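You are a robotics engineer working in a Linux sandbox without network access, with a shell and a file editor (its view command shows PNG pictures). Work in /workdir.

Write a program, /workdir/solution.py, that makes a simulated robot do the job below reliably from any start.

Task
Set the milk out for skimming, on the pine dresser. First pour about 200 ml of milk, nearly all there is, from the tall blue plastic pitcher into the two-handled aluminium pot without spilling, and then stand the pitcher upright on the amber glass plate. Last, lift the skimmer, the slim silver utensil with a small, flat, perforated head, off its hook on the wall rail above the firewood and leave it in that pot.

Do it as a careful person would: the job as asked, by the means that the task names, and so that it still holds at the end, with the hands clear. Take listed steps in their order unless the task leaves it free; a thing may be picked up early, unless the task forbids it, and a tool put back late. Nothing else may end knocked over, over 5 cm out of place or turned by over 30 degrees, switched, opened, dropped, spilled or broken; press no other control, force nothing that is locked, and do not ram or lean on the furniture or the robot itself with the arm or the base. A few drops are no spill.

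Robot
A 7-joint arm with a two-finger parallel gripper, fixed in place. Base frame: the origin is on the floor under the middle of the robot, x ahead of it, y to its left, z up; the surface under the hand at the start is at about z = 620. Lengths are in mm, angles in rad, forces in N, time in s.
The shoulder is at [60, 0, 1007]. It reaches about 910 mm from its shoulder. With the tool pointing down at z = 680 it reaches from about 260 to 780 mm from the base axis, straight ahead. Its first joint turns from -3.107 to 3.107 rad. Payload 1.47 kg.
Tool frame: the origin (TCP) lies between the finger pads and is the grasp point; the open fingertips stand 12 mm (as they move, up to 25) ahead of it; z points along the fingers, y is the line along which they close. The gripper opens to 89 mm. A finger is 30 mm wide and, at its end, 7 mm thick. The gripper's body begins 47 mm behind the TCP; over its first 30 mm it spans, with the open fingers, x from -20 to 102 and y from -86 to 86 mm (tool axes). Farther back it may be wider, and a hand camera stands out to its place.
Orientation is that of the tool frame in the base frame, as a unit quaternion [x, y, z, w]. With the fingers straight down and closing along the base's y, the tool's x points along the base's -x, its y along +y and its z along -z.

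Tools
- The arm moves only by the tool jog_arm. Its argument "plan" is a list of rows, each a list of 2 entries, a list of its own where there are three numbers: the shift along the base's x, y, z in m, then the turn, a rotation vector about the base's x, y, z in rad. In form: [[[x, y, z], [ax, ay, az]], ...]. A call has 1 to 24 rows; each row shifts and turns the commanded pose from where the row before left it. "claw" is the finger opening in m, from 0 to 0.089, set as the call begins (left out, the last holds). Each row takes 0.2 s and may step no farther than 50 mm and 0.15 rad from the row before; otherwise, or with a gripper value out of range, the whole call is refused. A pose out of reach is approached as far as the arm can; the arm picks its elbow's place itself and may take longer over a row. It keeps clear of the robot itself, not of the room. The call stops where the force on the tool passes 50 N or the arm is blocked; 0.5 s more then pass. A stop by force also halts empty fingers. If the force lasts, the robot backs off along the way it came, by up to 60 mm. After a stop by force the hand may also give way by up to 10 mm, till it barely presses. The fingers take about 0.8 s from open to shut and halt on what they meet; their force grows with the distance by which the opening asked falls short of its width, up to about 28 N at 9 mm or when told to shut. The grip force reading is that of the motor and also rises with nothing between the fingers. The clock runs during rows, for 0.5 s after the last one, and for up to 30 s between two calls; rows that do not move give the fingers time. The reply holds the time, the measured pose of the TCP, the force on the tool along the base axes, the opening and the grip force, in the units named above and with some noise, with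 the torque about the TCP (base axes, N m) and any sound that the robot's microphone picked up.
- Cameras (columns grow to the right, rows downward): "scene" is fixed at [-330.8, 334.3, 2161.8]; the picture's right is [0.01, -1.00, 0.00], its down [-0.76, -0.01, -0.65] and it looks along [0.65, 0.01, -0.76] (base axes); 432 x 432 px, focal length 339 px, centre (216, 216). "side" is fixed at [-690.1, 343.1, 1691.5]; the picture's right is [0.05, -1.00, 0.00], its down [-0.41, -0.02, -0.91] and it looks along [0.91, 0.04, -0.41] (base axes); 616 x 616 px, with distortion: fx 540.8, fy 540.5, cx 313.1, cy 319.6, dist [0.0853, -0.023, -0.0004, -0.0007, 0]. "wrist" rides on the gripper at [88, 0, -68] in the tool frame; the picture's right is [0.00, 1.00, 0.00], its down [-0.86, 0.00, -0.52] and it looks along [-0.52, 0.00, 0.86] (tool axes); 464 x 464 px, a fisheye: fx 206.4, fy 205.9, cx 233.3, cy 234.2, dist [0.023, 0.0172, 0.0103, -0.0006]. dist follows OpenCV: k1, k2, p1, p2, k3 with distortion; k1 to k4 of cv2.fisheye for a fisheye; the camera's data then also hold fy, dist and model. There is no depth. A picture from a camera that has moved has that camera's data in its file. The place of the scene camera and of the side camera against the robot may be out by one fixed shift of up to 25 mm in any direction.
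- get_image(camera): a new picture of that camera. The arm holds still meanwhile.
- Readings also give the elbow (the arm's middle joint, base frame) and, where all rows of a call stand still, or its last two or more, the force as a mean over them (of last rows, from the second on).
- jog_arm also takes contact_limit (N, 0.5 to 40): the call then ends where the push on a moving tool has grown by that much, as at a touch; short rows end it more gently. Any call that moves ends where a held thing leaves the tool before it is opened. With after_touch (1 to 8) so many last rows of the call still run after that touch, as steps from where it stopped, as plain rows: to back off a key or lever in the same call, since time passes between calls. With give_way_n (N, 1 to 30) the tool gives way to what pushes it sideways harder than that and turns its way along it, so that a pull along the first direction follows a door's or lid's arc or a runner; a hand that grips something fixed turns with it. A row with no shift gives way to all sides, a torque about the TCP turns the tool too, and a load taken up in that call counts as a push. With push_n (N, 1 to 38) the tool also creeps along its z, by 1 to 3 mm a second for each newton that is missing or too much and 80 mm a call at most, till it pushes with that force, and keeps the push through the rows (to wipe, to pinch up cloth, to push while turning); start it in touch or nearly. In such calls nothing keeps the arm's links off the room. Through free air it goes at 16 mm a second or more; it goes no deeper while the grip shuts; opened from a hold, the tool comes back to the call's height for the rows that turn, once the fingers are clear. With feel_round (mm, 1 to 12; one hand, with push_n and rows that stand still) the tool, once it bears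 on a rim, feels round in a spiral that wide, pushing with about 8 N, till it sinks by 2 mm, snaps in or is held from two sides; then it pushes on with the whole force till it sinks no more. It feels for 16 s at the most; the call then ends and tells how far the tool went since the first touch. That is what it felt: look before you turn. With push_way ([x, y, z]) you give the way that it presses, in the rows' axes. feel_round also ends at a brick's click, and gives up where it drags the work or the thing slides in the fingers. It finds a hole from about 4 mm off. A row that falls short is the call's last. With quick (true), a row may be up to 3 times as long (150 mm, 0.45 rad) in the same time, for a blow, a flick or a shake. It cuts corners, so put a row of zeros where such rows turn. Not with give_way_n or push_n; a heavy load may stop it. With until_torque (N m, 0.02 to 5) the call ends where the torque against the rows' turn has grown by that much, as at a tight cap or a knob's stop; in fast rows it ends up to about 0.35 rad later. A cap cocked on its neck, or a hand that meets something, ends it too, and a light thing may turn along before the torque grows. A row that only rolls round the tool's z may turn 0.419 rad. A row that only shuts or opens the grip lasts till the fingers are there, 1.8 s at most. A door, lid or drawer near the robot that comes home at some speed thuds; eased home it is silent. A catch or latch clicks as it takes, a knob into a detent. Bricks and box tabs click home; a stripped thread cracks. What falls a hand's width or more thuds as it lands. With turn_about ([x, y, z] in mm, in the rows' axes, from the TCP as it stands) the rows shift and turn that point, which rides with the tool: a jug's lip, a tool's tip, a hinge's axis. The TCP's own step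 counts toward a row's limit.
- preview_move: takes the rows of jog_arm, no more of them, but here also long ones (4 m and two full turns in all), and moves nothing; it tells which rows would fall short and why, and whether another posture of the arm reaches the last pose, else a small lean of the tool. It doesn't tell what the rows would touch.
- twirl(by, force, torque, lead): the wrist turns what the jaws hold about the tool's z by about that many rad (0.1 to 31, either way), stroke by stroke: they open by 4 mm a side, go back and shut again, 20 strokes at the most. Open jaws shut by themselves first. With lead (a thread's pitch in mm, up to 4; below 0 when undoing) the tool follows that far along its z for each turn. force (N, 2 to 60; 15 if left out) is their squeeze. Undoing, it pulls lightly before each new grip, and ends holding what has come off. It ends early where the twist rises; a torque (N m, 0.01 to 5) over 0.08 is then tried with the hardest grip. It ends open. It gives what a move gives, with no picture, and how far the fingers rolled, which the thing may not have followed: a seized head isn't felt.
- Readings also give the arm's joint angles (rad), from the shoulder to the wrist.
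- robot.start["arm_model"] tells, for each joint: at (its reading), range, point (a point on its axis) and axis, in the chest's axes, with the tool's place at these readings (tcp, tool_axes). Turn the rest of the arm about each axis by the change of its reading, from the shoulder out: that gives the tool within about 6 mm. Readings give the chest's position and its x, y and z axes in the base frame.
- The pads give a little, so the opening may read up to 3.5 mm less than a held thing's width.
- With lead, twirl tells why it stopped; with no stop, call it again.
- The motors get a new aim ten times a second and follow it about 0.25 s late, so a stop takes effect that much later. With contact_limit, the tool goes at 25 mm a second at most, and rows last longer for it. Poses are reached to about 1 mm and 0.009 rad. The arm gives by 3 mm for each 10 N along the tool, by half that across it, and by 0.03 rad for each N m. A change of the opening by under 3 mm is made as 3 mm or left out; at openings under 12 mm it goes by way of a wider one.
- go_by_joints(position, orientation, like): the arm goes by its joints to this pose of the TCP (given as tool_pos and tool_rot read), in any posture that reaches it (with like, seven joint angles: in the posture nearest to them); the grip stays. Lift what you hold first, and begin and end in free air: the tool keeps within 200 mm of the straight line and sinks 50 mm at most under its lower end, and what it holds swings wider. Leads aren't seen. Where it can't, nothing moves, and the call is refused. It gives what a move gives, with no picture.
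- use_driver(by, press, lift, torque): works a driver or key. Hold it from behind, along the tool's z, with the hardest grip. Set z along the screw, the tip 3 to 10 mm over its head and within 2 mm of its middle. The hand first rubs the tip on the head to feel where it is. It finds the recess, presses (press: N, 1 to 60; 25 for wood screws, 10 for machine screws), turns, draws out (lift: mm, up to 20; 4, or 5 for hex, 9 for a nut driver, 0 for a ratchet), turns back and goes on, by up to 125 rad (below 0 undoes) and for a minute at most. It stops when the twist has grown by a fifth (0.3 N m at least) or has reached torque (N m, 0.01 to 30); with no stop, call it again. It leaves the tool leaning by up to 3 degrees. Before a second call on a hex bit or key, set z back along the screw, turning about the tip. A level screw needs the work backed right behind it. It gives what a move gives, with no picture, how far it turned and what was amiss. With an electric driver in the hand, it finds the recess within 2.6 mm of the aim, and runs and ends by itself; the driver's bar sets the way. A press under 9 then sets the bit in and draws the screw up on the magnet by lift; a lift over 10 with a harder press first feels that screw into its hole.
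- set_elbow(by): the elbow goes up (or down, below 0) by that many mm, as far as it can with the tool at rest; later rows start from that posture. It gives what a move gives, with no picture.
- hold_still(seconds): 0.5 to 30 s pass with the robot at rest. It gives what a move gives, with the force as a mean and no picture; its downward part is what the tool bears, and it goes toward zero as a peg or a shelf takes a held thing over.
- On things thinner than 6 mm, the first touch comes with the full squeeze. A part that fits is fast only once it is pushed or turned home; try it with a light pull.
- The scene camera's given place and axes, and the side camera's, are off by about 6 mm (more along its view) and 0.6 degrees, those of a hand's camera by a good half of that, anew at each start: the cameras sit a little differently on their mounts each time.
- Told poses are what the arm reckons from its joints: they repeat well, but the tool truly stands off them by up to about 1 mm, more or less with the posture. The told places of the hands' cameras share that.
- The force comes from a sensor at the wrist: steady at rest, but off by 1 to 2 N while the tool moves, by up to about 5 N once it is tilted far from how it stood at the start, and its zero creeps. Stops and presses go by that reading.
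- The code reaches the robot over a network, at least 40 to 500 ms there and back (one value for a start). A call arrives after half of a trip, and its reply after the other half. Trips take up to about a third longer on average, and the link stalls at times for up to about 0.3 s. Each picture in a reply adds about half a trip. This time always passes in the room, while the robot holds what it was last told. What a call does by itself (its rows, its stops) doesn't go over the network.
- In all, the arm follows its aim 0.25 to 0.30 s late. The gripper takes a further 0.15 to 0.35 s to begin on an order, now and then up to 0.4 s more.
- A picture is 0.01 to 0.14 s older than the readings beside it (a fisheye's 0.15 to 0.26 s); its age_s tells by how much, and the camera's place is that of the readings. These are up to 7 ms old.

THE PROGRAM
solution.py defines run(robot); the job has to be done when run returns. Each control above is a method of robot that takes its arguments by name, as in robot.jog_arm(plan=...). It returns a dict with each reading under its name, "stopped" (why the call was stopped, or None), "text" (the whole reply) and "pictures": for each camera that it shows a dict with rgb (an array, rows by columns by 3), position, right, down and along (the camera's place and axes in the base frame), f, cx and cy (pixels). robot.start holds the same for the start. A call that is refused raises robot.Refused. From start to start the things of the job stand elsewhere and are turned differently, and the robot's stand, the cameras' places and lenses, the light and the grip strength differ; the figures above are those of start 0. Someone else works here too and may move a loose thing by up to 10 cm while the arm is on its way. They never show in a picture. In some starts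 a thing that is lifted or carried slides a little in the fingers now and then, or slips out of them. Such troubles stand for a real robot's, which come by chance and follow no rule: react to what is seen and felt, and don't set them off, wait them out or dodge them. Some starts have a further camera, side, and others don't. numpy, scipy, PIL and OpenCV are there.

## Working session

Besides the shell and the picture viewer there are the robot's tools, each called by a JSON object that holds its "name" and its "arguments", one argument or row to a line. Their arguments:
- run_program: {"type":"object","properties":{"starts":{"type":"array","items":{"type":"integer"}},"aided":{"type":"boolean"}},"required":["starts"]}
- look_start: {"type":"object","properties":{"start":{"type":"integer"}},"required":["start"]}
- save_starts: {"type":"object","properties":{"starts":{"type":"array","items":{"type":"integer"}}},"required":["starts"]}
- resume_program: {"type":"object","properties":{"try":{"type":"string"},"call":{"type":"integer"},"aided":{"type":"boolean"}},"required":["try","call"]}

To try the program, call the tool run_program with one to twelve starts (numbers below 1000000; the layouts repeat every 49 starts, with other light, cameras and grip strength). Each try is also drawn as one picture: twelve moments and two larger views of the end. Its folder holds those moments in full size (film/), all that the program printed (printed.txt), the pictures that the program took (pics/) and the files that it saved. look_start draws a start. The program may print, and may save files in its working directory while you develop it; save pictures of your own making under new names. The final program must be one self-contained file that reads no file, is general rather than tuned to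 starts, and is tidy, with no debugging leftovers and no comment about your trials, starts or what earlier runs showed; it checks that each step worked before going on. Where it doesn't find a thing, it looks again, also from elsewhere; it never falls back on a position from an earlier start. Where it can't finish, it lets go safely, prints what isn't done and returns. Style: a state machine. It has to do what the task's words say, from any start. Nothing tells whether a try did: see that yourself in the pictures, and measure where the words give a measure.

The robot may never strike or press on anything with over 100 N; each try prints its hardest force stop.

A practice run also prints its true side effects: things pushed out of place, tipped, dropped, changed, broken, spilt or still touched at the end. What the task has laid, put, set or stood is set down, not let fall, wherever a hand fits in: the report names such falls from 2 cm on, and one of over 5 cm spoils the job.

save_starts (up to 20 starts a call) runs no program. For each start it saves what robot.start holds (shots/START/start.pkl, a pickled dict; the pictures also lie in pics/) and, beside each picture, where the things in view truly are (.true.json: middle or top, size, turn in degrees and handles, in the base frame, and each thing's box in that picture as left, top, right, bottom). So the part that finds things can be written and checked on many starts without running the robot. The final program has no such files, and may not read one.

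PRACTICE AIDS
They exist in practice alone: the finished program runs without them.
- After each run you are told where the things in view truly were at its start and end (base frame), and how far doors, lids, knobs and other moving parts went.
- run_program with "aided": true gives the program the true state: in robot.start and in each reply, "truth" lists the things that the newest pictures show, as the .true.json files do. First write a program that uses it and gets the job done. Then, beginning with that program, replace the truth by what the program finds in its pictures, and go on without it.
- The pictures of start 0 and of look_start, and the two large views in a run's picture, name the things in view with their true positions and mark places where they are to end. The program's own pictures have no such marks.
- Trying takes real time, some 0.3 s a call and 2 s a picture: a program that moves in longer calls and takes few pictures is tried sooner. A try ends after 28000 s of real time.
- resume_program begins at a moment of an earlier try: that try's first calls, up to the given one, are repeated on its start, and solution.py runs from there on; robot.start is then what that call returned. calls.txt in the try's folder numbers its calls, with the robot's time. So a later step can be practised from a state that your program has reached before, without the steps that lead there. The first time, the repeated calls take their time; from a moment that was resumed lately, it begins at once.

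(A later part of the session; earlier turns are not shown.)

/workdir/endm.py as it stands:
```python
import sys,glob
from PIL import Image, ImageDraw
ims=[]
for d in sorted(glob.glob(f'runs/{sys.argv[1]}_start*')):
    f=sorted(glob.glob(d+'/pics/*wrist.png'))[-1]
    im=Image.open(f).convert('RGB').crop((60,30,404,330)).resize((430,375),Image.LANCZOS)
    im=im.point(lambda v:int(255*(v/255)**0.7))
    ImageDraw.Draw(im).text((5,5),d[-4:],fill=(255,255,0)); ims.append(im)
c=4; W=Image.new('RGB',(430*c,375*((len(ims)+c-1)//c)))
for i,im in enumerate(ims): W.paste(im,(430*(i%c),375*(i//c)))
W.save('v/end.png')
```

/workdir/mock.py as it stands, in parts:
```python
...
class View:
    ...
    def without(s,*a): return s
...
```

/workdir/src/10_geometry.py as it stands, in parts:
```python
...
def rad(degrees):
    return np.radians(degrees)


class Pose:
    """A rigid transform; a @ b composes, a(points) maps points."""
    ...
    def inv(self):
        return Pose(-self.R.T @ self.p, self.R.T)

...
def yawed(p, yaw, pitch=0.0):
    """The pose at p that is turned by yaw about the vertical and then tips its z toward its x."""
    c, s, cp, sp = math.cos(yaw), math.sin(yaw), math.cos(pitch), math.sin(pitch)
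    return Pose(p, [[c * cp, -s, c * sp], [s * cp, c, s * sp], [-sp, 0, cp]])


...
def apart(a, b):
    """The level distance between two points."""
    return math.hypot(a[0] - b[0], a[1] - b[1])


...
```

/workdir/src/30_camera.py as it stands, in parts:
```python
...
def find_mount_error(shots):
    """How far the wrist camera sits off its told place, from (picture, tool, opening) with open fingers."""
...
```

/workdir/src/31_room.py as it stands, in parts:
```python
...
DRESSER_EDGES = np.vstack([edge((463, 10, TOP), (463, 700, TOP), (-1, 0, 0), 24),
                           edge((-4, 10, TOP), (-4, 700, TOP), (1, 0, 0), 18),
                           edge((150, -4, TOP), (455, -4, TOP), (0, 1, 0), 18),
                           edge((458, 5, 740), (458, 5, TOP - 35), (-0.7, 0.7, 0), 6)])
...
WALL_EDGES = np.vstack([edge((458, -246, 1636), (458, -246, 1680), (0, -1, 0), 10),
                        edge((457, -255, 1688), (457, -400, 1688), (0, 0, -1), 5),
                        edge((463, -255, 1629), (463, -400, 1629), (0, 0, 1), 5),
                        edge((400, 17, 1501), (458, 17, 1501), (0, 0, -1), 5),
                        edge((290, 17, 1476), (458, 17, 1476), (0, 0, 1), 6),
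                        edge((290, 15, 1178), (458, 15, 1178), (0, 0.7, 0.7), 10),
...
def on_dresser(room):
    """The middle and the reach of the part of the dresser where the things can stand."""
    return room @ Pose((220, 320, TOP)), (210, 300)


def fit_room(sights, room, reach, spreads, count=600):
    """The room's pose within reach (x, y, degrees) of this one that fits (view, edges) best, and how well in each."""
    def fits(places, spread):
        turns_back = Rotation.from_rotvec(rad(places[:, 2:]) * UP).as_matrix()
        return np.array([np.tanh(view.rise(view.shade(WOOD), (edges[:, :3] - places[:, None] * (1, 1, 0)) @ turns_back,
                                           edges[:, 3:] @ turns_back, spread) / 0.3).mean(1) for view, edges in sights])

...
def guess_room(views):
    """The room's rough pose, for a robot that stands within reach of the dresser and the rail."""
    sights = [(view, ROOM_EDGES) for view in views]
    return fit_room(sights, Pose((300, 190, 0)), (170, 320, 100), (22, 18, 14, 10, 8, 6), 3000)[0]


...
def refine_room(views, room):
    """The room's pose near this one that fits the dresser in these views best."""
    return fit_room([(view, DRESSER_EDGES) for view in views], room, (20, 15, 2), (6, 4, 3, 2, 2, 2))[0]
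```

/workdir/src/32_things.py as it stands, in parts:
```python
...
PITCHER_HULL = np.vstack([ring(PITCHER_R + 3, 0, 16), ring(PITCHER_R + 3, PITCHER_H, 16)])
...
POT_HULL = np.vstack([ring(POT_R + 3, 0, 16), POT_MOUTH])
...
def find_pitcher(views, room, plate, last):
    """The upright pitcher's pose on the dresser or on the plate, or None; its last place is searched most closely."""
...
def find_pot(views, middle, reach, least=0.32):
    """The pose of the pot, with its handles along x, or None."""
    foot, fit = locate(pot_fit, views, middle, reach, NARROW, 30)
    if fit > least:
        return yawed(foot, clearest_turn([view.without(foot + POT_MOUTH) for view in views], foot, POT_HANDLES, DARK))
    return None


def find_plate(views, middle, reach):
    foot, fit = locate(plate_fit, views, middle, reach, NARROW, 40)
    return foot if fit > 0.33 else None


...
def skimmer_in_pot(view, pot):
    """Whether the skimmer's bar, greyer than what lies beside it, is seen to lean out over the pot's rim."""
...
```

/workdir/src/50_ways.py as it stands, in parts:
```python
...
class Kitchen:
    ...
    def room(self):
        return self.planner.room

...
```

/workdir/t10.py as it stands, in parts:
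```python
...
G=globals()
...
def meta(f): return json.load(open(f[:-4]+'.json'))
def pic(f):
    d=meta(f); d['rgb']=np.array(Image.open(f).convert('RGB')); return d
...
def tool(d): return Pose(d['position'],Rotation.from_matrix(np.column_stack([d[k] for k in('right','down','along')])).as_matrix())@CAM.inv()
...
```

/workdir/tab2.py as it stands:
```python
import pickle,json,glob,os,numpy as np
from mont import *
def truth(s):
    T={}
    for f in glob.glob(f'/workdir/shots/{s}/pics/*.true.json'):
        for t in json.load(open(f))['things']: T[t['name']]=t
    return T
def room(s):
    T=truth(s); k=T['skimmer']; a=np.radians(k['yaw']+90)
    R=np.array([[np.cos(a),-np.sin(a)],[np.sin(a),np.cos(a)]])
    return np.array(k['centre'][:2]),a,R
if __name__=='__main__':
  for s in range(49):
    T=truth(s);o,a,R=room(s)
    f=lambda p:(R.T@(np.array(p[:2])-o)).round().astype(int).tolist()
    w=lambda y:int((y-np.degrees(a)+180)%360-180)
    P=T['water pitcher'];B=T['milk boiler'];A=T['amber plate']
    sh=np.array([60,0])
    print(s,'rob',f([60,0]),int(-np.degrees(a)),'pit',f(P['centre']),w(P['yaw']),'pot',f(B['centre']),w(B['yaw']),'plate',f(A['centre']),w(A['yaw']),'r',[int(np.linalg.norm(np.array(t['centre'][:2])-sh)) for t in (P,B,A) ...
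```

View /workdir/v/a.png

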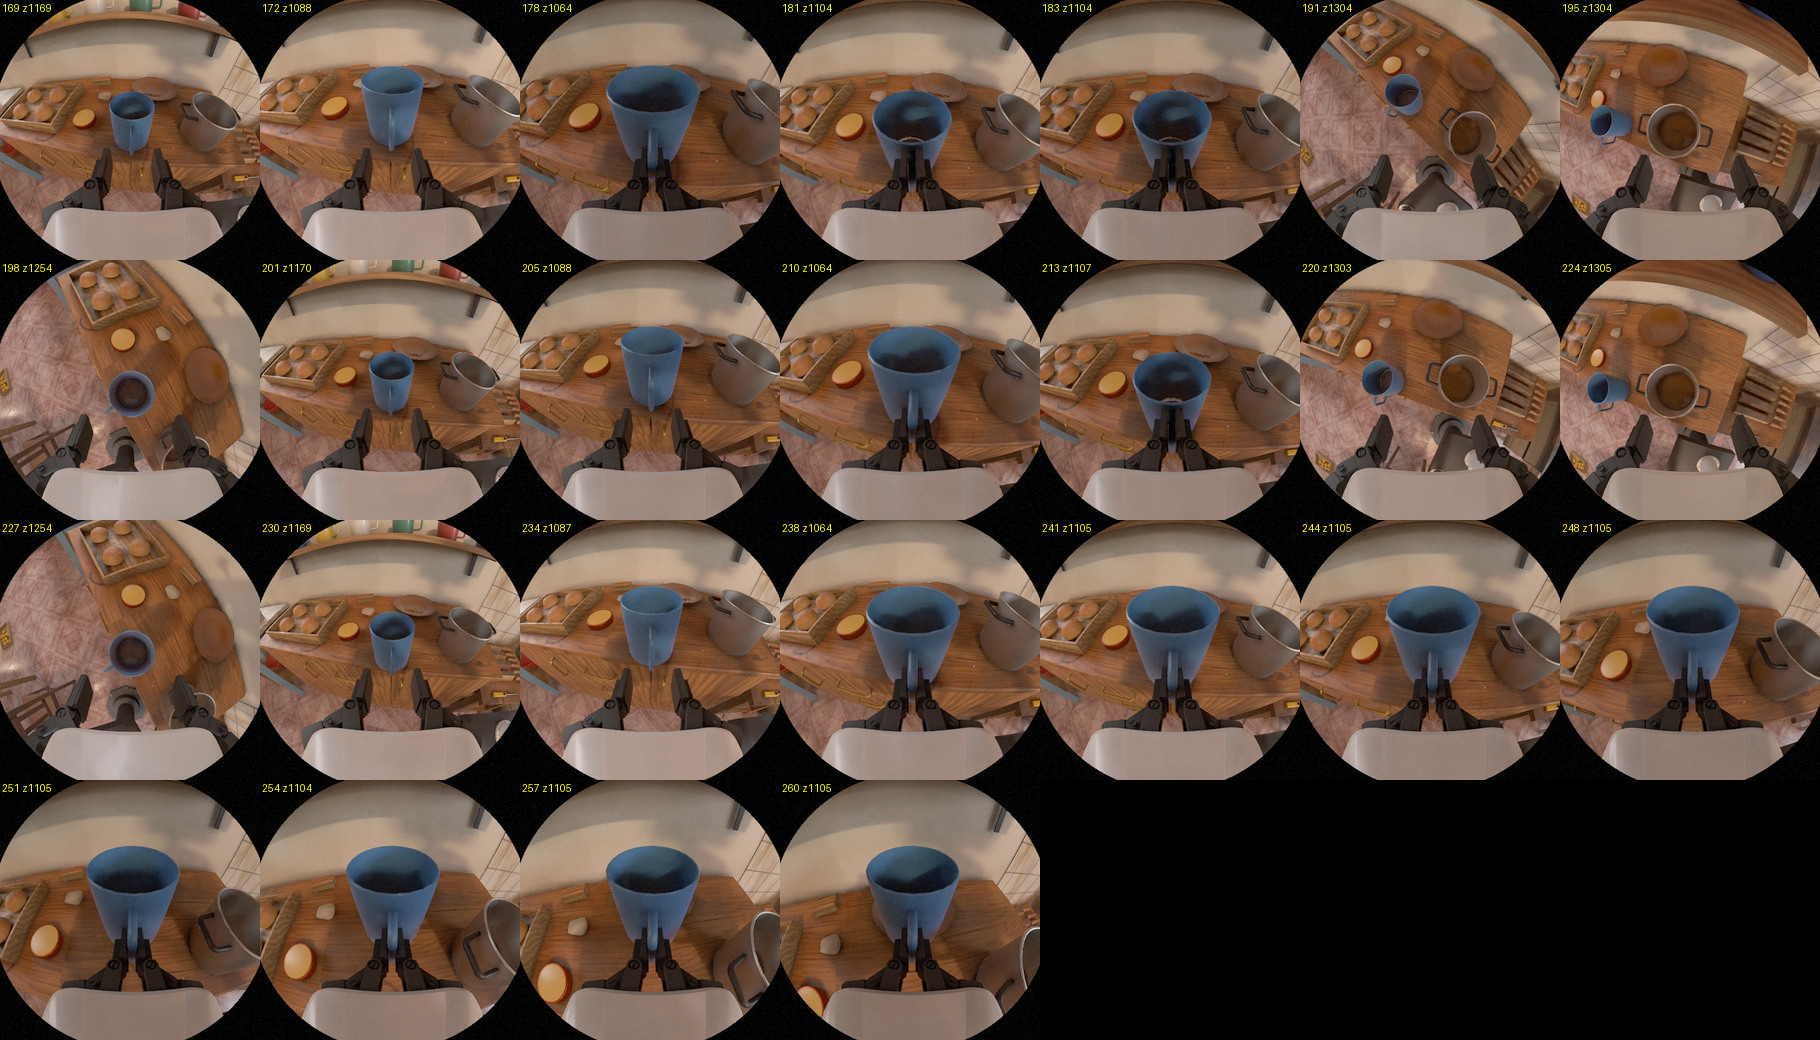

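View /workdir/v/end.png

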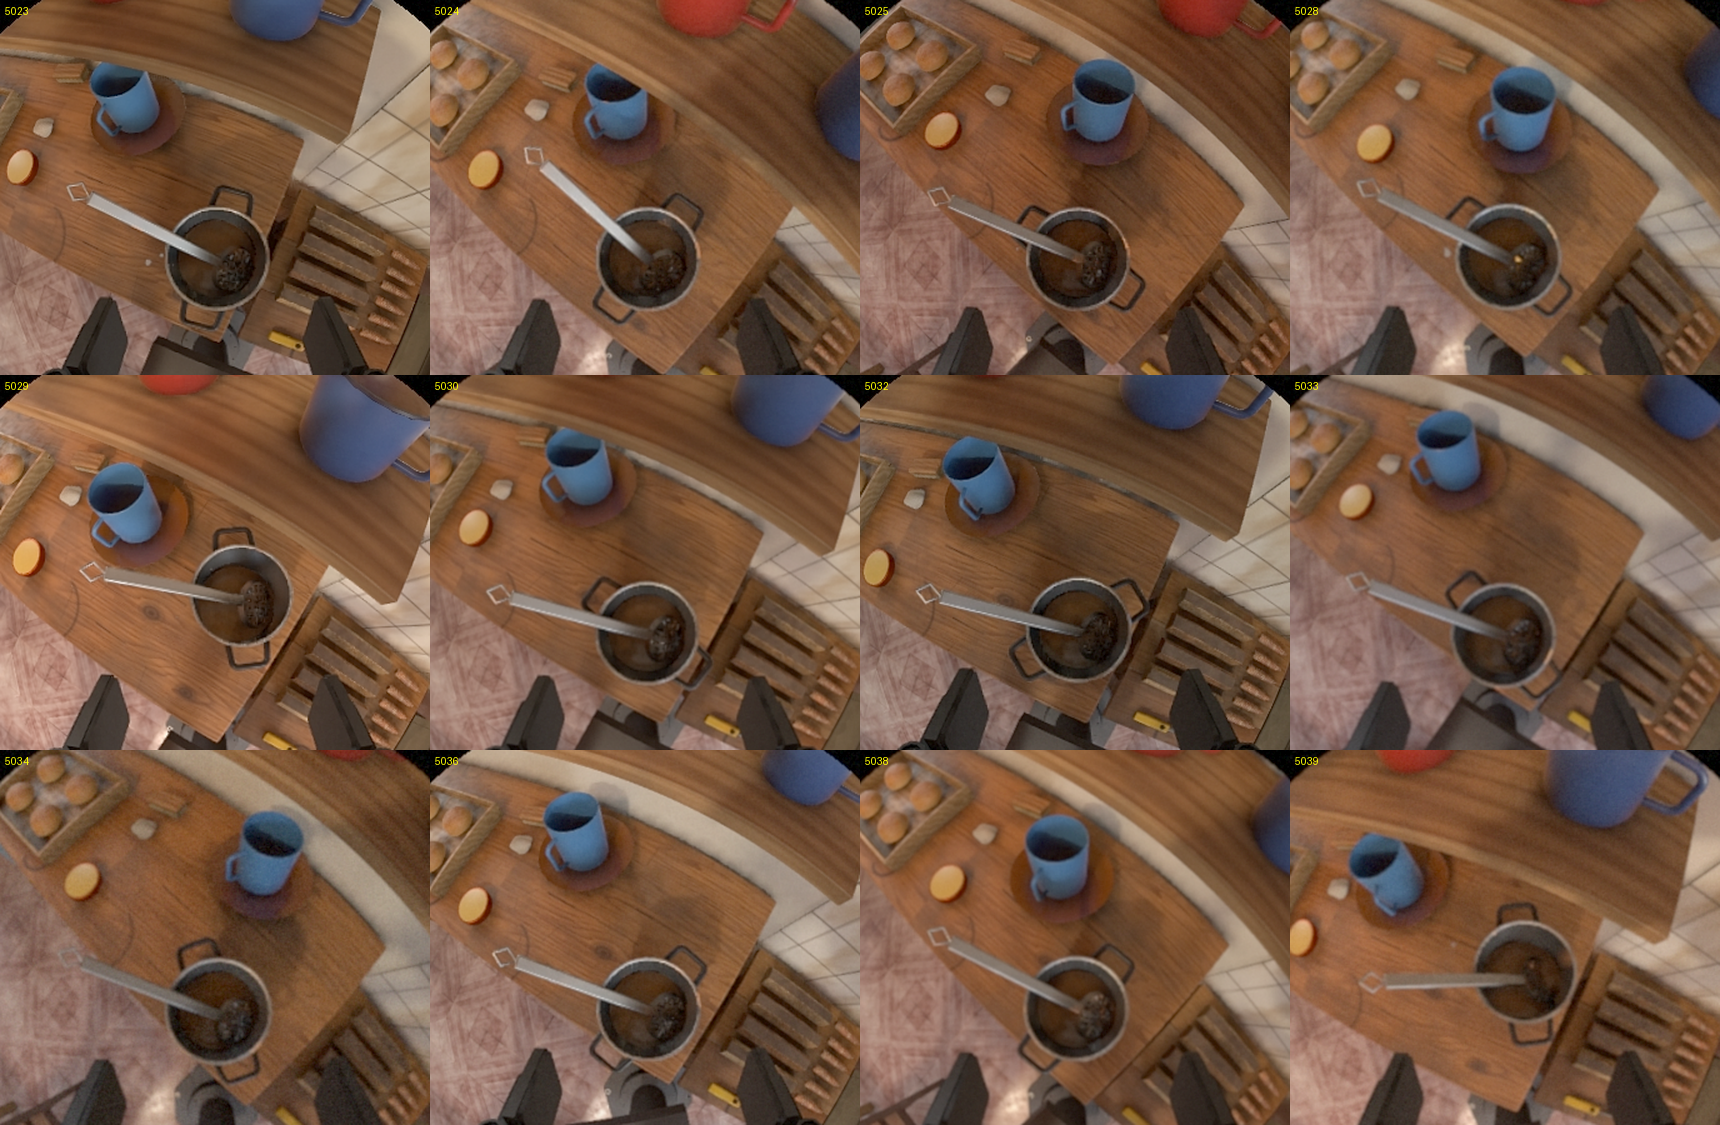

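```bash
cd /workdir && cat > t16.py <<'EOF'
from t10 import *
import t10
LAST=[]
_c=climb
def cl(*a,**k):
    r=_c(*a,**k); LAST.append(r[1]); return r
t10.G['climb']=cl
def one(d):
    n=int(d.split('start')[1]); T=tab2.truth(n%49); k=T['skimmer']; room=yawed((*k['centre'][:2],0),rad(k['yaw']+90))@Pose((-402,520,0))
    fs=sorted(glob.glob(d+'/pics/*wrist.png')); P=[pic(f) for f in fs[:7]]
    err=find_mount_error([(p,tool(p),88.7) for p in P[:2]]); V=[View(p,err,tool(p),88.7) for p in P]
    fixed=[View(pic(f)) for f in glob.glob(d+'/pics/000_s*.png')]
    g=guess_room(V[:2]+fixed); r,fits=fit_room([(V[2],WALL_EDGES),(V[1],DRESSER_EDGES)],g,(70,330,8),(14,10,6,4,3,2,2),2000)
    out=f'{n:7d} c{len(fixed)} guess {room.inv()(g.p)[:2].round()} room {fits[0]:.2f} {room.inv()(r.p)[:2].round()}'
    vs=V[3:5]; r=refine_room(vs,r)
    pi=find_pitcher(vs,r,None,None); out+=f' pit {LAST[-1]:.2f}'
    po=find_pot(vs,*on_dresser(r)); out+=f' pot {LAST[-1]:.2f} {po and apart(po.p,T["milk boiler"]["centre"]):.0f}'
    pl=find_plate([v.without(pi(PITCHER_HULL),po(POT_HULL)) for v in vs],*on_dresser(r)); out+=f' plate {LAST[-1]:.2f} {-1 if pl is None else apart(pl,T["amber plate"]["centre"]):.0f}'
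    # survey with the pitcher on the plate: the last pair of views from the survey's first two viewpoints
    M=[meta(f) for f in fs]; i=[j for j in range(6,len(fs)) if abs(tool(M[j]).p[2]-1200)<6 and abs(tool(M[j-1]).p[2]-1200)<6 and apart(tool(M[j-1]).p,tool(M[3]).p)<25][-1:]
    for j in i:
        vs=[View(p,err,tool(p),88.7) for p in map(pic,fs[j-1:j+1])]
        pi=find_pitcher(vs,r,pl,Pose(pl)); out+=f' || pit {LAST[-1]:.2f}'
        p2=find_plate([v.without(pi(PITCHER_HULL),po(POT_HULL)) for v in vs],*on_dresser(r)); out+=f' plate {LAST[-1]:.2f} {-1 if p2 is None else apart(p2,T["amber plate"]["centre"]):.0f}'
    p=pic(fs[-1]); v=View(p,err,tool(p),88.7); po=find_pot([v],Pose(po.p),(115,115)); out+=f' || pot {LAST[-1]:.2f}'; skimmer_in_pot(v,po); out+=f' in {LAST[-1]:.2f}'
    return out
if __name__=='__main__':
    import multiprocessing as mp
    with mp.Pool(2) as p:
        for l in p.imap(one,sorted(glob.glob(f'runs/02[{sys.argv[1]}]_start*'))): print(l,flush=True)
EOF
timeout 570 python t16.py 1-4
```

```text
   2009 c2 guess [-10.  -4.] room 0.80 [ -2. -14.] pit 1.10 pot 0.64 3 plate 0.64 7 || pit 1.03 plate 0.58 7 || pot 0.92 in 0.88
   2012 c2 guess [-13. -12.] room 0.81 [ 2. -5.] pit 0.95 pot 0.78 3 plate 0.42 4 || pit 0.97 plate 0.52 4 || pot 0.90 in 0.87
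   2021 c2 guess [ -1. -28.] room 0.76 [  0. -13.] pit 0.99 pot 0.58 2 plate 0.56 4 || pit 0.95 plate 0.50 4 || pot 0.89 in 0.86
   2026 c2 guess [ 17. -19.] room 0.62 [  1. -25.] pit 0.87 pot 0.53 3 plate 0.59 9 || pit 0.92 plate 0.53 9 || pot 0.86 in 0.73
   2036 c2 guess [ -1. -21.] room 0.80 [  0. -12.] pit 0.90 pot 0.64 3 plate 0.50 8 || pit 1.05 plate 0.53 8 || pot 0.91 in 0.87
   2044 c2 guess [ -1. -14.] room 0.77 [ 1. -7.] pit 1.06 pot 0.43 4 plate 0.53 4 || pit 0.99 plate 0.51 3 || pot 0.90 in 0.84
   2451 c2 guess [-4. -2.] room 0.77 [-1. -3.] pit 1.01 pot 0.88 3 plate 0.49 5 || pit 0.99 plate 0.47 5 || pot 0.88 in 0.87
   2455 c2 guess [ -7. -16.] room 0.75 [ 0. -9.] pit 0.91 pot 0.79 3 plate 0.51 5 || pit 1.01 plate 0.54 5 || pot 0.85 in 0.66
   2456 c2 guess [ 4. -6.] room 0.72 [ 0. -7.] pit 0.95 pot 0.85 3 plate 0.47 4 || pit 0.95 plate 0.44 4 || pot 0.87 in 0.87
   2460 c2 guess [ 8. -9.] room 0.75 [ 0. -5.] pit 0.88 pot 0.75 1 plate 0.49 2 || pit 1.02 plate 0.45 3 || pot 0.88 in 0.84
   2463 c2 guess [ -7. -22.] room 0.79 [  2. -16.] pit 1.03 pot 0.85 2 plate 0.57 3 || pit 0.97 plate 0.52 3 || pot 0.88 in 0.82
   2469 c2 guess [-15. -12.] room 0.80 [-1. -6.] pit 1.01 pot 0.88 2 plate 0.45 3 || pit 0.95 plate 0.47 4 || pot 0.88 in 0.80
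   2472 c2 guess [ -0. -11.] room 0.77 [  1. -13.] pit 0.95 pot 0.79 4 plate 0.43 6 || pit 1.01 plate 0.55 5 || pot 0.90 in 0.86
   2476 c2 guess [ 14. -27.] room 0.75 [  3. -12.] pit 1.02 pot 0.90 2 plate 0.39 3 || pit 1.02 plate 0.43 4 || pot 0.91 in 0.78
   2481 c2 guess [14. -2.] room 0.77 [ 4. -9.] pit 1.03 pot 0.81 3 plate 0.53 3 || pit 0.97 plate 0.51 3 || pot 0.90 in 0.83
   2487 c2 guess [5. 8.] room 0.78 [ 4. -5.] pit 1.00 pot 0.82 1 plate 0.49 1 || pit 0.96 plate 0.42 2 || pot 0.89 in 0.87
   2490 c2 guess [ -8. -16.] room 0.75 [ 0. -3.] pit 0.91 pot 0.86 1 plate 0.51 4 || pit 0.84 plate 0.53 4 || pot 0.93 in 0.77
   2497 c2 guess [  7. -34.] room 0.73 [ 1. -8.] pit 1.12 pot 0.90 3 plate 0.53 5 || pit 1.01 plate 0.49 4 || pot 0.91 in 0.88
 490002 c2 guess [ 17. -15.] room 0.74 [-2. -7.] pit 0.97 pot 0.86 3 plate 0.50 4 || pit 0.98 plate 0.52 5 || pot 0.90 in 0.83
 490004 c2 guess [-13. -15.] room 0.81 [ 2. -4.] pit 1.02 pot 0.84 2 plate 0.45 2 || pit 1.05 plate 0.55 2 || pot 0.92 in 0.85
 490007 c2 guess [-14. -10.] room 0.85 [ 1. -3.] pit 0.88 pot 0.88 3 plate 0.47 4 || pit 1.03 plate 0.52 4 || pot 0.93 in 0.93
 490008 c2 guess [ 15. -35.] room 0.69 [ 0. -4.] pit 1.03 pot 0.81 2 plate 0.49 4 || pit 1.02 plate 0.59 4 || pot 0.89 in 0.62
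 490009 c2 guess [ 5. -4.] room 0.67 [ 0. -6.] pit 1.06 pot 0.73 3 plate 0.48 3 || pit 1.03 plate 0.50 3 || pot 0.86 in 0.85
 490011 c2 guess [ -9. -18.] room 0.78 [ 3. -6.] pit 0.98 pot 0.87 4 plate 0.50 5 || pit 0.98 plate 0.49 7 || pot 0.90 in 0.90
 490014 c2 guess [12.  0.] room 0.76 [ 2. -2.] pit 0.74 pot 0.82 2 plate 0.66 4 || pit 1.01 plate 0.57 5 || pot 0.89 in 0.66
 490015 c2 guess [ 2. -1.] room 0.71 [-0. -9.] pit 1.07 pot 0.88 3 plate 0.50 5 || pit 1.03 plate 0.54 6 || pot 0.90 in 0.85
 490016 c2 guess [-2. -6.] room 0.77 [-1. -1.] pit 0.67 pot 0.52 3 plate 0.57 4 || pit 1.06 plate 0.52 5 || pot 0.86 in 0.88
 490018 c2 guess [-3. -8.] room 0.53 [  3. -12.] pit 0.94 pot 0.83 5 plate 0.52 10 || pit 0.94 plate 0.55 9 || pot 0.91 in 0.89
 490020 c2 guess [ 11. -22.] room 0.76 [  3. -19.] pit 1.00 pot 0.93 3 plate 0.56 6 || pit 0.97 plate 0.50 5 || pot 0.91 in 0.91
 490021 c2 guess [-14. -15.] room 0.81 [-0. -7.] pit 1.03 pot 0.78 2 plate 0.58 4 || pit 1.08 plate 0.52 5 || pot 0.87 in 0.74
 735023 c2 guess [8. 7.] room 0.80 [ 3. -0.] pit 1.03 pot 0.86 3 plate 0.68 3 || pit 1.04 plate 0.60 4 || pot 0.91 in 0.90
 735024 c2 guess [-3. 18.] room 0.77 [  3. -10.] pit 1.05 pot 0.93 1 plate 0.55 2 || pit 1.11 plate 0.49 2 || pot 0.92 in 0.91
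 735025 c2 guess [ 7. -4.] room 0.79 [ 1. -2.] pit 0.93 pot 0.94 3 plate 0.55 3 || pit 1.07 plate 0.51 6 || pot 0.92 in 0.85
 735028 c2 guess [-14. -25.] room 0.77 [ 5. -9.] pit 1.02 pot 0.90 3 plate 0.52 5 || pit 1.04 plate 0.47 5 || pot 0.88 in 0.87
 735029 c2 guess [  4. -13.] room 0.83 [-1. -4.] pit 1.04 pot 0.87 3 plate 0.45 3 || pit 1.08 plate 0.53 3 || pot 0.92 in 0.87
 735030 c2 guess [-5. -4.] room 0.81 [ 4. -7.] pit 1.04 pot 0.92 2 plate 0.59 2 || pit 1.05 plate 0.52 4 || pot 0.92 in 0.88
 735032 c2 guess [ -8. -12.] room 0.79 [ 1. -1.] pit 1.01 pot 0.75 2 plate 0.59 2 || pit 1.02 plate 0.55 3 || pot 0.91 in 0.87
 735033 c2 guess [ 2. -4.] room 0.76 [ 1. -3.] pit 0.99 pot 0.75 1 plate 0.45 4 || pit 1.04 plate 0.47 4 || pot 0.83 in 0.78
 735034 c2 guess [-20.  14.] room 0.79 [ 4. -8.] pit 0.91 pot 0.82 2 plate 0.52 6 || pit 1.05 plate 0.43 5 || pot 0.85 in 0.74
 735036 c2 guess [-16. -34.] room 0.78 [ 5. -9.] pit 0.99 pot 0.81 2 plate 0.45 3 || pit 1.06 plate 0.47 4 || pot 0.89 in 0.88
 735038 c2 guess [  6. -16.] room 0.74 [ 0. -4.] pit 0.95 pot 0.85 2 plate 0.40 3 || pit 0.97 plate 0.51 3 || pot 0.88 in 0.84
 735039 c2 guess [  3. -44.] room 0.68 [ 2. -7.] pit 0.94 pot 0.78 1 plate 0.46 5 || pit 1.04 plate 0.55 5 || pot 0.86 in 0.77
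```

{"name": "run_program", "arguments": {
  "starts": [980041,980042,980043,980044,980045,980046,980048,980000,980012,980017,980027,980035],
  "aided": false
}}

```text
start 980041: the program ran to its end; ended at 434 s after 230 calls; force stops 0; side effects: none; picture: runs/025_start980041/film.png
truly, at the start (base frame, mm): water pitcher middle [367.0, 629.0, 935.0], turned 104.0 degrees; milk boiler middle [380.0, 280.0, 930.0], turned 97.0 degrees; amber plate middle [622.0, 603.0, 877.0], turned 169.0 degrees; skimmer middle [676.0, -330.0, 1453.0], turned -90.0 degrees; iron skillet middle [676.0, -130.0, 1454.0], turned -90.0 degrees; enamel mug middle [644.0, 283.0, 1239.0], turned -90.0 degrees
truly, at the end (base frame, mm): water pitcher middle [605.0, 598.0, 939.0], turned -164.0 degrees; milk boiler middle [380.0, 280.0, 930.0], turned 97.0 degrees; amber plate middle [622.0, 603.0, 877.0], turned 169.0 degrees; skimmer middle [353.0, 335.0, 992.0], turned 22.0 degrees; enamel mug middle [644.0, 283.0, 1239.0], turned -90.0 degrees; enamel mug middle [644.0, 448.0, 1239.0], turned -91.0 degrees; preserve jar middle [644.0, 279.0, 1575.0], turned -92.0 degrees; preserve jar middle [643.0, 393.0, 1550.0], turned -96.0 degrees
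truly, parts that move: dresser top drawer slides from 0 (shut) to 304 (open) mm: 0 at the start, 0 to 0 on the way, 0 at the end
of 221 ml, 191 are poured by the tilt and 175 by weight
of 221 ml, 208 are poured by the tilt and 204 by weight
done (about 206 ml poured)

start 980042: the program ran to its end; ended at 330 s after 193 calls; force stops 0; side effects: none; picture: runs/025_start980042/film.png
truly, at the start (base frame, mm): water pitcher middle [321.0, 404.0, 935.0], turned -71.0 degrees; milk boiler middle [357.0, 189.0, 930.0], turned 1.0 degrees; amber plate middle [632.0, 465.0, 877.0], turned 177.0 degrees; skimmer middle [676.0, -430.0, 1453.0], turned -90.0 degrees; enamel mug middle [644.0, 183.0, 1239.0], turned -90.0 degrees; iron skillet middle [676.0, -230.0, 1454.0], turned -90.0 degrees
truly, at the end (base frame, mm): water pitcher middle [610.0, 465.0, 939.0], turned -177.0 degrees; milk boiler middle [357.0, 189.0, 930.0], turned 1.0 degrees; amber plate middle [632.0, 465.0, 877.0], turned 177.0 degrees; skimmer middle [338.0, 247.0, 992.0], turned 16.0 degrees; enamel mug middle [644.0, 183.0, 1239.0], turned -90.0 degrees; enamel mug middle [644.0, 348.0, 1239.0], turned -91.0 degrees
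truly, parts that move: dresser top drawer slides from 0 (shut) to 304 (open) mm: 0 at the start, 0 to 0 on the way, 0 at the end
of 219 ml, 200 are poured by the tilt and 210 by weight
done (about 205 ml poured)

start 980043: the program ran to its end; ended at 313 s after 194 calls; force stops 0; side effects: none; picture: runs/025_start980043/film.png
truly, at the start (base frame, mm): water pitcher middle [329.0, 445.0, 935.0], turned -63.0 degrees; milk boiler middle [376.0, 202.0, 930.0], turned 29.0 degrees; amber plate middle [639.0, 470.0, 877.0], turned 90.0 degrees; skimmer middle [676.0, -430.0, 1453.0], turned -90.0 degrees; enamel mug middle [644.0, 183.0, 1239.0], turned -90.0 degrees; iron skillet middle [676.0, -230.0, 1454.0], turned -90.0 degrees
truly, at the end (base frame, mm): water pitcher middle [619.0, 462.0, 939.0], turned -164.0 degrees; milk boiler middle [376.0, 202.0, 930.0], turned 29.0 degrees; amber plate middle [639.0, 470.0, 877.0], turned 90.0 degrees; skimmer middle [360.0, 261.0, 992.0], turned 14.0 degrees; enamel mug middle [644.0, 183.0, 1239.0], turned -90.0 degrees; enamel mug middle [644.0, 348.0, 1239.0], turned -91.0 degrees; preserve jar middle [643.0, 293.0, 1550.0], turned -96.0 degrees; preserve jar middle [644.0, 179.0, 1575.0], turned -92.0 degrees
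truly, parts that move: dresser top drawer slides from 0 (shut) to 304 (open) mm: 0 at the start, 0 to 0 on the way, 0 at the end
of 216 ml, 198 are poured by the tilt and 206 by weight
done (about 202 ml poured)

start 980044: the program ran to its end; ended at 336 s after 198 calls; force stops 0; side effects: none; picture: runs/025_start980044/film.png
truly, at the start (base frame, mm): water pitcher middle [348.0, 439.0, 935.0], turned 62.0 degrees; milk boiler middle [407.0, 153.0, 930.0], turned 168.0 degrees; amber plate middle [600.0, 424.0, 877.0], turned 90.0 degrees; skimmer middle [676.0, -430.0, 1453.0], turned -90.0 degrees; enamel mug middle [644.0, 183.0, 1239.0], turned -90.0 degrees; enamel mug middle [644.0, 348.0, 1239.0], turned -91.0 degrees
truly, at the end (base frame, mm): water pitcher middle [574.0, 429.0, 939.0], turned 164.0 degrees; milk boiler middle [407.0, 153.0, 930.0], turned 168.0 degrees; amber plate middle [600.0, 424.0, 877.0], turned 90.0 degrees; skimmer middle [408.0, 215.0, 992.0], turned 2.0 degrees; enamel mug middle [644.0, 183.0, 1239.0], turned -90.0 degrees; enamel mug middle [644.0, 348.0, 1239.0], turned -91.0 degrees; preserve jar middle [644.0, 179.0, 1575.0], turned -92.0 degrees; preserve jar middle [643.0, 293.0, 1550.0], turned -96.0 degrees
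truly, parts that move: dresser top drawer slides from 0 (shut) to 304 (open) mm: 0 at the start, 0 to 0 on the way, 0 at the end
of 220 ml, 189 are poured by the tilt and 196 by weight
done (about 193 ml poured)

start 980045: the program ran to its end; ended at 296 s after 184 calls; force stops 0; side effects: none; picture: runs/025_start980045/film.png
truly, at the start (base frame, mm): water pitcher middle [337.0, 470.0, 935.0], turned -145.0 degrees; milk boiler middle [520.0, 195.0, 930.0], turned 142.0 degrees; amber plate middle [636.0, 488.0, 877.0], turned 103.0 degrees; skimmer middle [676.0, -430.0, 1453.0], turned -90.0 degrees; enamel mug middle [644.0, 183.0, 1239.0], turned -90.0 degrees; enamel mug middle [644.0, 348.0, 1239.0], turned -91.0 degrees
truly, at the end (base frame, mm): water pitcher middle [617.0, 481.0, 939.0], turned -164.0 degrees; milk boiler middle [520.0, 195.0, 930.0], turned 142.0 degrees; amber plate middle [636.0, 488.0, 877.0], turned 103.0 degrees; skimmer middle [472.0, 156.0, 994.0], turned -51.0 degrees; enamel mug middle [644.0, 183.0, 1239.0], turned -90.0 degrees; enamel mug middle [644.0, 348.0, 1239.0], turned -91.0 degrees; preserve jar middle [643.0, 293.0, 1550.0], turned -96.0 degrees; preserve jar middle [644.0, 179.0, 1575.0], turned -92.0 degrees; enamel mug middle [646.0, 515.0, 1239.0], turned -90.0 degrees; preserve jar middle [644.0, 412.0, 1550.0], turned -102.0 degrees
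truly, parts that move: dresser top drawer slides from 0 (shut) to 304 (open) mm: 0 at the start, 0 to 0 on the way, 0 at the end
of 223 ml, 198 are poured by the tilt and 209 by weight
done (about 204 ml poured)

start 980046: the program ran to its end; ended at 326 s after 214 calls; force stops 0; side effects: none; picture: runs/025_start980046/film.png
truly, at the start (base frame, mm): water pitcher middle [668.0, 136.0, 935.0], turned 91.0 degrees; milk boiler middle [569.0, -117.0, 930.0], turned -58.0 degrees; amber plate middle [805.0, -18.0, 877.0], turned -138.0 degrees; skimmer middle [244.0, -711.0, 1453.0], turned -135.0 degrees; enamel mug middle [655.0, -255.0, 1239.0], turned -135.0 degrees; enamel mug middle [772.0, -138.0, 1239.0], turned -136.0 degrees
truly, at the end (base frame, mm): water pitcher middle [794.0, -3.0, 939.0], turned 135.0 degrees; milk boiler middle [569.0, -117.0, 930.0], turned -58.0 degrees; amber plate middle [805.0, -18.0, 877.0], turned -138.0 degrees; skimmer middle [602.0, -65.0, 992.0], turned -36.0 degrees; enamel mug middle [655.0, -255.0, 1239.0], turned -135.0 degrees; enamel mug middle [772.0, -138.0, 1239.0], turned -136.0 degrees; preserve jar middle [733.0, -177.0, 1550.0], turned -141.0 degrees; preserve jar middle [653.0, -258.0, 1575.0], turned -137.0 degrees; enamel mug middle [892.0, -21.0, 1239.0], turned -135.0 degrees; preserve jar middle [817.0, -93.0, 1550.0], turned -147.0 degrees
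truly, parts that move: dresser top drawer slides from 0 (shut) to 304 (open) mm: 0 at the start, 0 to 0 on the way, 0 at the end
the pitcher has slid in the fingers by up to 12 mm
the pitcher has slid in the fingers by up to 13 mm
of 221 ml, 199 are poured by the tilt and 219 by weight
done (about 209 ml poured)

start 980048: the program ran to its end; ended at 361 s after 213 calls; force stops 0; side effects: none; picture: runs/025_start980048/film.png
truly, at the start (base frame, mm): water pitcher middle [19.0, 517.0, 935.0], turned -119.0 degrees; milk boiler middle [214.0, 395.0, 930.0], turned 136.0 degrees; amber plate middle [120.0, 756.0, 877.0], turned 122.0 degrees; skimmer middle [817.0, 138.0, 1453.0], turned -45.0 degrees
truly, at the end (base frame, mm): water pitcher middle [118.0, 734.0, 939.0], turned -90.0 degrees; milk boiler middle [214.0, 395.0, 930.0], turned 136.0 degrees; amber plate middle [120.0, 756.0, 877.0], turned 122.0 degrees; skimmer middle [171.0, 440.0, 993.0], turned 45.0 degrees; enamel mug middle [361.0, 549.0, 1239.0], turned -45.0 degrees; enamel mug middle [244.0, 666.0, 1239.0], turned -46.0 degrees; preserve jar middle [364.0, 547.0, 1575.0], turned -47.0 degrees; preserve jar middle [283.0, 627.0, 1550.0], turned -51.0 degrees; enamel mug middle [128.0, 786.0, 1239.0], turned -45.0 degrees
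truly, parts that move: dresser top drawer slides from 0 (shut) to 304 (open) mm: 0 at the start, 0 to 0 on the way, 0 at the end
of 220 ml, 201 are poured by the tilt and 210 by weight
done (about 206 ml poured)

start 980000: the program ran to its end; ended at 406 s after 238 calls; force stops 0; side effects: none; picture: runs/025_start980000/film.png
truly, at the start (base frame, mm): water pitcher middle [44.0, 558.0, 935.0], turned 56.0 degrees; milk boiler middle [243.0, 430.0, 930.0], turned 38.0 degrees; amber plate middle [155.0, 749.0, 877.0], turned 135.0 degrees; skimmer middle [817.0, 138.0, 1453.0], turned -45.0 degrees
truly, at the end (base frame, mm): water pitcher middle [149.0, 730.0, 939.0], turned -105.0 degrees; milk boiler middle [244.0, 430.0, 930.0], turned 37.0 degrees; amber plate middle [155.0, 749.0, 877.0], turned 135.0 degrees; skimmer middle [260.0, 370.0, 994.0], turned 22.0 degrees; enamel mug middle [361.0, 549.0, 1239.0], turned -45.0 degrees; enamel mug middle [244.0, 666.0, 1239.0], turned -46.0 degrees; preserve jar middle [364.0, 547.0, 1575.0], turned -47.0 degrees; preserve jar middle [283.0, 627.0, 1550.0], turned -51.0 degrees; enamel mug middle [128.0, 786.0, 1239.0], turned -45.0 degrees; preserve jar middle [199.0, 711.0, 1550.0], turned -57.0 degrees
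the pitcher has slid in the fingers by up to 12 mm
of 228 ml, 167 are poured by the tilt and 163 by weight
of 228 ml, 200 are poured by the tilt and 207 by weight
done (about 204 ml poured)

start 980012: the program ran to its end; ended at 330 s after 205 calls; force stops 0; side effects: none; picture: runs/025_start980012/film.png
truly, at the start (base frame, mm): water pitcher middle [-20.0, 522.0, 935.0], turned 121.0 degrees; milk boiler middle [229.0, 407.0, 930.0], turned 135.0 degrees; amber plate middle [158.0, 714.0, 877.0], turned -135.0 degrees; skimmer middle [817.0, 138.0, 1453.0], turned -45.0 degrees
truly, at the end (base frame, mm): water pitcher middle [147.0, 698.0, 939.0], turned -106.0 degrees; milk boiler middle [229.0, 407.0, 930.0], turned 135.0 degrees; amber plate middle [158.0, 714.0, 877.0], turned -135.0 degrees; skimmer middle [185.0, 451.0, 993.0], turned 45.0 degrees; enamel mug middle [361.0, 549.0, 1239.0], turned -45.0 degrees; enamel mug middle [244.0, 666.0, 1239.0], turned -46.0 degrees; preserve jar middle [364.0, 547.0, 1575.0], turned -47.0 degrees; preserve jar middle [283.0, 627.0, 1550.0], turned -51.0 degrees; enamel mug middle [128.0, 786.0, 1239.0], turned -45.0 degrees; preserve jar middle [199.0, 711.0, 1550.0], turned -57.0 degrees
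truly, parts that move: dresser top drawer slides from 0 (shut) to 304 (open) mm: 0 at the start, 0 to 0 on the way, 0 at the end
of 220 ml, 197 are poured by the tilt and 188 by weight
done (about 192 ml poured)

start 980017: the program ran to its end; ended at 350 s after 190 calls; force stops 0; side effects: none; picture: runs/025_start980017/film.png
truly, at the start (base frame, mm): water pitcher middle [-11.0, 651.0, 935.0], turned -53.0 degrees; milk boiler middle [215.0, 371.0, 930.0], turned 25.0 degrees; amber plate middle [153.0, 747.0, 877.0], turned 135.0 degrees; skimmer middle [817.0, 138.0, 1453.0], turned -45.0 degrees
truly, at the end (base frame, mm): water pitcher middle [147.0, 731.0, 939.0], turned -105.0 degrees; milk boiler middle [215.0, 370.0, 930.0], turned 25.0 degrees; amber plate middle [153.0, 747.0, 877.0], turned 135.0 degrees; skimmer middle [169.0, 413.0, 992.0], turned 42.0 degrees; enamel mug middle [361.0, 549.0, 1239.0], turned -45.0 degrees; enamel mug middle [244.0, 666.0, 1239.0], turned -46.0 degrees; preserve jar middle [364.0, 547.0, 1575.0], turned -47.0 degrees; preserve jar middle [283.0, 627.0, 1550.0], turned -51.0 degrees
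truly, parts that move: dresser top drawer slides from 0 (shut) to 304 (open) mm: 0 at the start, 0 to 0 on the way, 0 at the end
of 219 ml, 197 are poured by the tilt and 205 by weight
done (about 201 ml poured)

start 980027: the program ran to its end; ended at 329 s after 180 calls; force stops 0; side effects: none; picture: runs/025_start980027/film.png
truly, at the start (base frame, mm): water pitcher middle [36.0, 437.0, 935.0], turned -135.0 degrees; milk boiler middle [173.0, 374.0, 930.0], turned 45.0 degrees; amber plate middle [141.0, 663.0, 877.0], turned 155.0 degrees; skimmer middle [817.0, 138.0, 1453.0], turned -45.0 degrees
truly, at the end (base frame, mm): water pitcher middle [135.0, 646.0, 939.0], turned -104.0 degrees; milk boiler middle [173.0, 374.0, 930.0], turned 45.0 degrees; amber plate middle [141.0, 663.0, 877.0], turned 155.0 degrees; skimmer middle [130.0, 419.0, 993.0], turned 42.0 degrees; enamel mug middle [361.0, 549.0, 1239.0], turned -45.0 degrees; enamel mug middle [244.0, 666.0, 1239.0], turned -46.0 degrees; preserve jar middle [283.0, 627.0, 1550.0], turned -51.0 degrees; preserve jar middle [364.0, 547.0, 1575.0], turned -47.0 degrees
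truly, parts that move: dresser top drawer slides from 0 (shut) to 304 (open) mm: 0 at the start, 0 to 0 on the way, 0 at the end
of 220 ml, 199 are poured by the tilt and 214 by weight
the skimmer has slid in the fingers by up to 19 mm
done (about 207 ml poured)

start 980035: the program ran to its end; ended at 416 s after 223 calls; force stops 0; side effects: none; picture: runs/025_start980035/film.png
truly, at the start (base frame, mm): water pitcher middle [-2.0, 489.0, 935.0], turned -133.0 degrees; milk boiler middle [209.0, 366.0, 930.0], turned 67.0 degrees; amber plate middle [145.0, 699.0, 877.0], turned 63.0 degrees; skimmer middle [817.0, 138.0, 1453.0], turned -45.0 degrees
truly, at the end (base frame, mm): water pitcher middle [139.0, 681.0, 939.0], turned -106.0 degrees; milk boiler middle [210.0, 366.0, 930.0], turned 66.0 degrees; amber plate middle [145.0, 699.0, 877.0], turned 63.0 degrees; skimmer middle [269.0, 346.0, 994.0], turned 77.0 degrees; enamel mug middle [361.0, 549.0, 1239.0], turned -45.0 degrees; enamel mug middle [244.0, 666.0, 1239.0], turned -46.0 degrees; preserve jar middle [364.0, 547.0, 1575.0], turned -47.0 degrees; preserve jar middle [283.0, 627.0, 1550.0], turned -51.0 degrees
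truly, parts that move: dresser top drawer slides from 0 (shut) to 304 (open) mm: 0 at the start, 0 to 0 on the way, 0 at the end
of 220 ml, 199 are poured by the tilt and 168 by weight
of 220 ml, 215 are poured by the tilt and 174 by weight
done (about 195 ml poured)
```

```bash
cd /workdir; python endm.py 025; cmp solution.py final_v3.py && cmp solution.py runs/025_start980035/solution.py && echo same; grep -l "slid" runs/02[45]_start*/printed.txt | wc -l; grep -h "^done" runs/02[45]_start*/printed.txt | sort | sed -n '1p;$p'; grep -c "slip out\|left the tool\|no clear" runs/02[45]_start*/printed.txt | grep -v ":0"; grep -n "#" solution.py | cut -c1-150
```

```text
same
7
done (about 192 ml poured)
done (about 209 ml poured)
runs/024_start735024/printed.txt:1
runs/024_start735025/printed.txt:2
runs/024_start735028/printed.txt:1
runs/024_start735038/printed.txt:3
20:# The things of the job (mm).
27:# How far the skimmer's bar lies ahead of the TCP when it is held.
30:# The furniture as boxes (low corner, high corner) in the room's frame: x runs toward the wall,
31:# y along it to the left, and the origin lies on the floor under the dresser's right front corner.
127:# The pitcher's frame stands in the middle of its foot, with x toward the handle. The skimmer's
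128:# stands at the tip of its head, with z along the bar and x toward the wall as it hangs.
138:# ---------------------------------------------------------------- the arm's model and its paths
147:# The least gaps for the robot and for its load, and the least way left to a joint's limit.
150:# An upright tube (solid if its inner radius is negative).
153:# What one leg of a path has to keep clear of, and with what: the hand's spheres and a load's points.
155:# One way to do a step: a cost of its own, its legs (lists of poses), what else describes it, and the
156:# posture that the arm has to take for it first.
158:# The ways to do a step, the rules of their legs, and a function that gives the step after an option.
344:# ---------------------------------------------------------------- pictures
450:# The outline of a wide open finger as the wrist camera sees it; y is counted from the pad.
472:# ---------------------------------------------------------------- finding the room
475:# Where the wood ends: round the dresser's top, along the rail and the shelves, and at their ends, against the wall.
531:# ---------------------------------------------------------------- finding the things
544:# The skimmer's face as it hangs, and the edges of its ring, its bar's end and its bar's sides as it is held.
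752:# ---------------------------------------------------------------- the robot
847:# ---------------------------------------------------------------- grips and ways
850:# By tilt (degrees): how far the lip stays short of the pot's middle, and how high over its rim.
853:# The ring's way off its hook: out from the wall, up, and the skimmer's swing (degrees).
1089:# ---------------------------------------------------------------- the job
1092:# What is to be poured is nearly all there is; this guess is weighed against the level that is seen.
1095:# About how much milk (ml) stays in the pitcher at a tilt (degrees).
1110:        # What is held, by which grip the ways are planned, and which grip was last seen.
1132:    # ---- moving and looking
1196:    # ---- holding
1283:    # ---- states: getting to know the place
1365:    # ---- states: the milk
1416:    # ---- states: the pitcher
1451:    # ---- states: the skimmer
1519:    # ---- states: when a step has not worked
```

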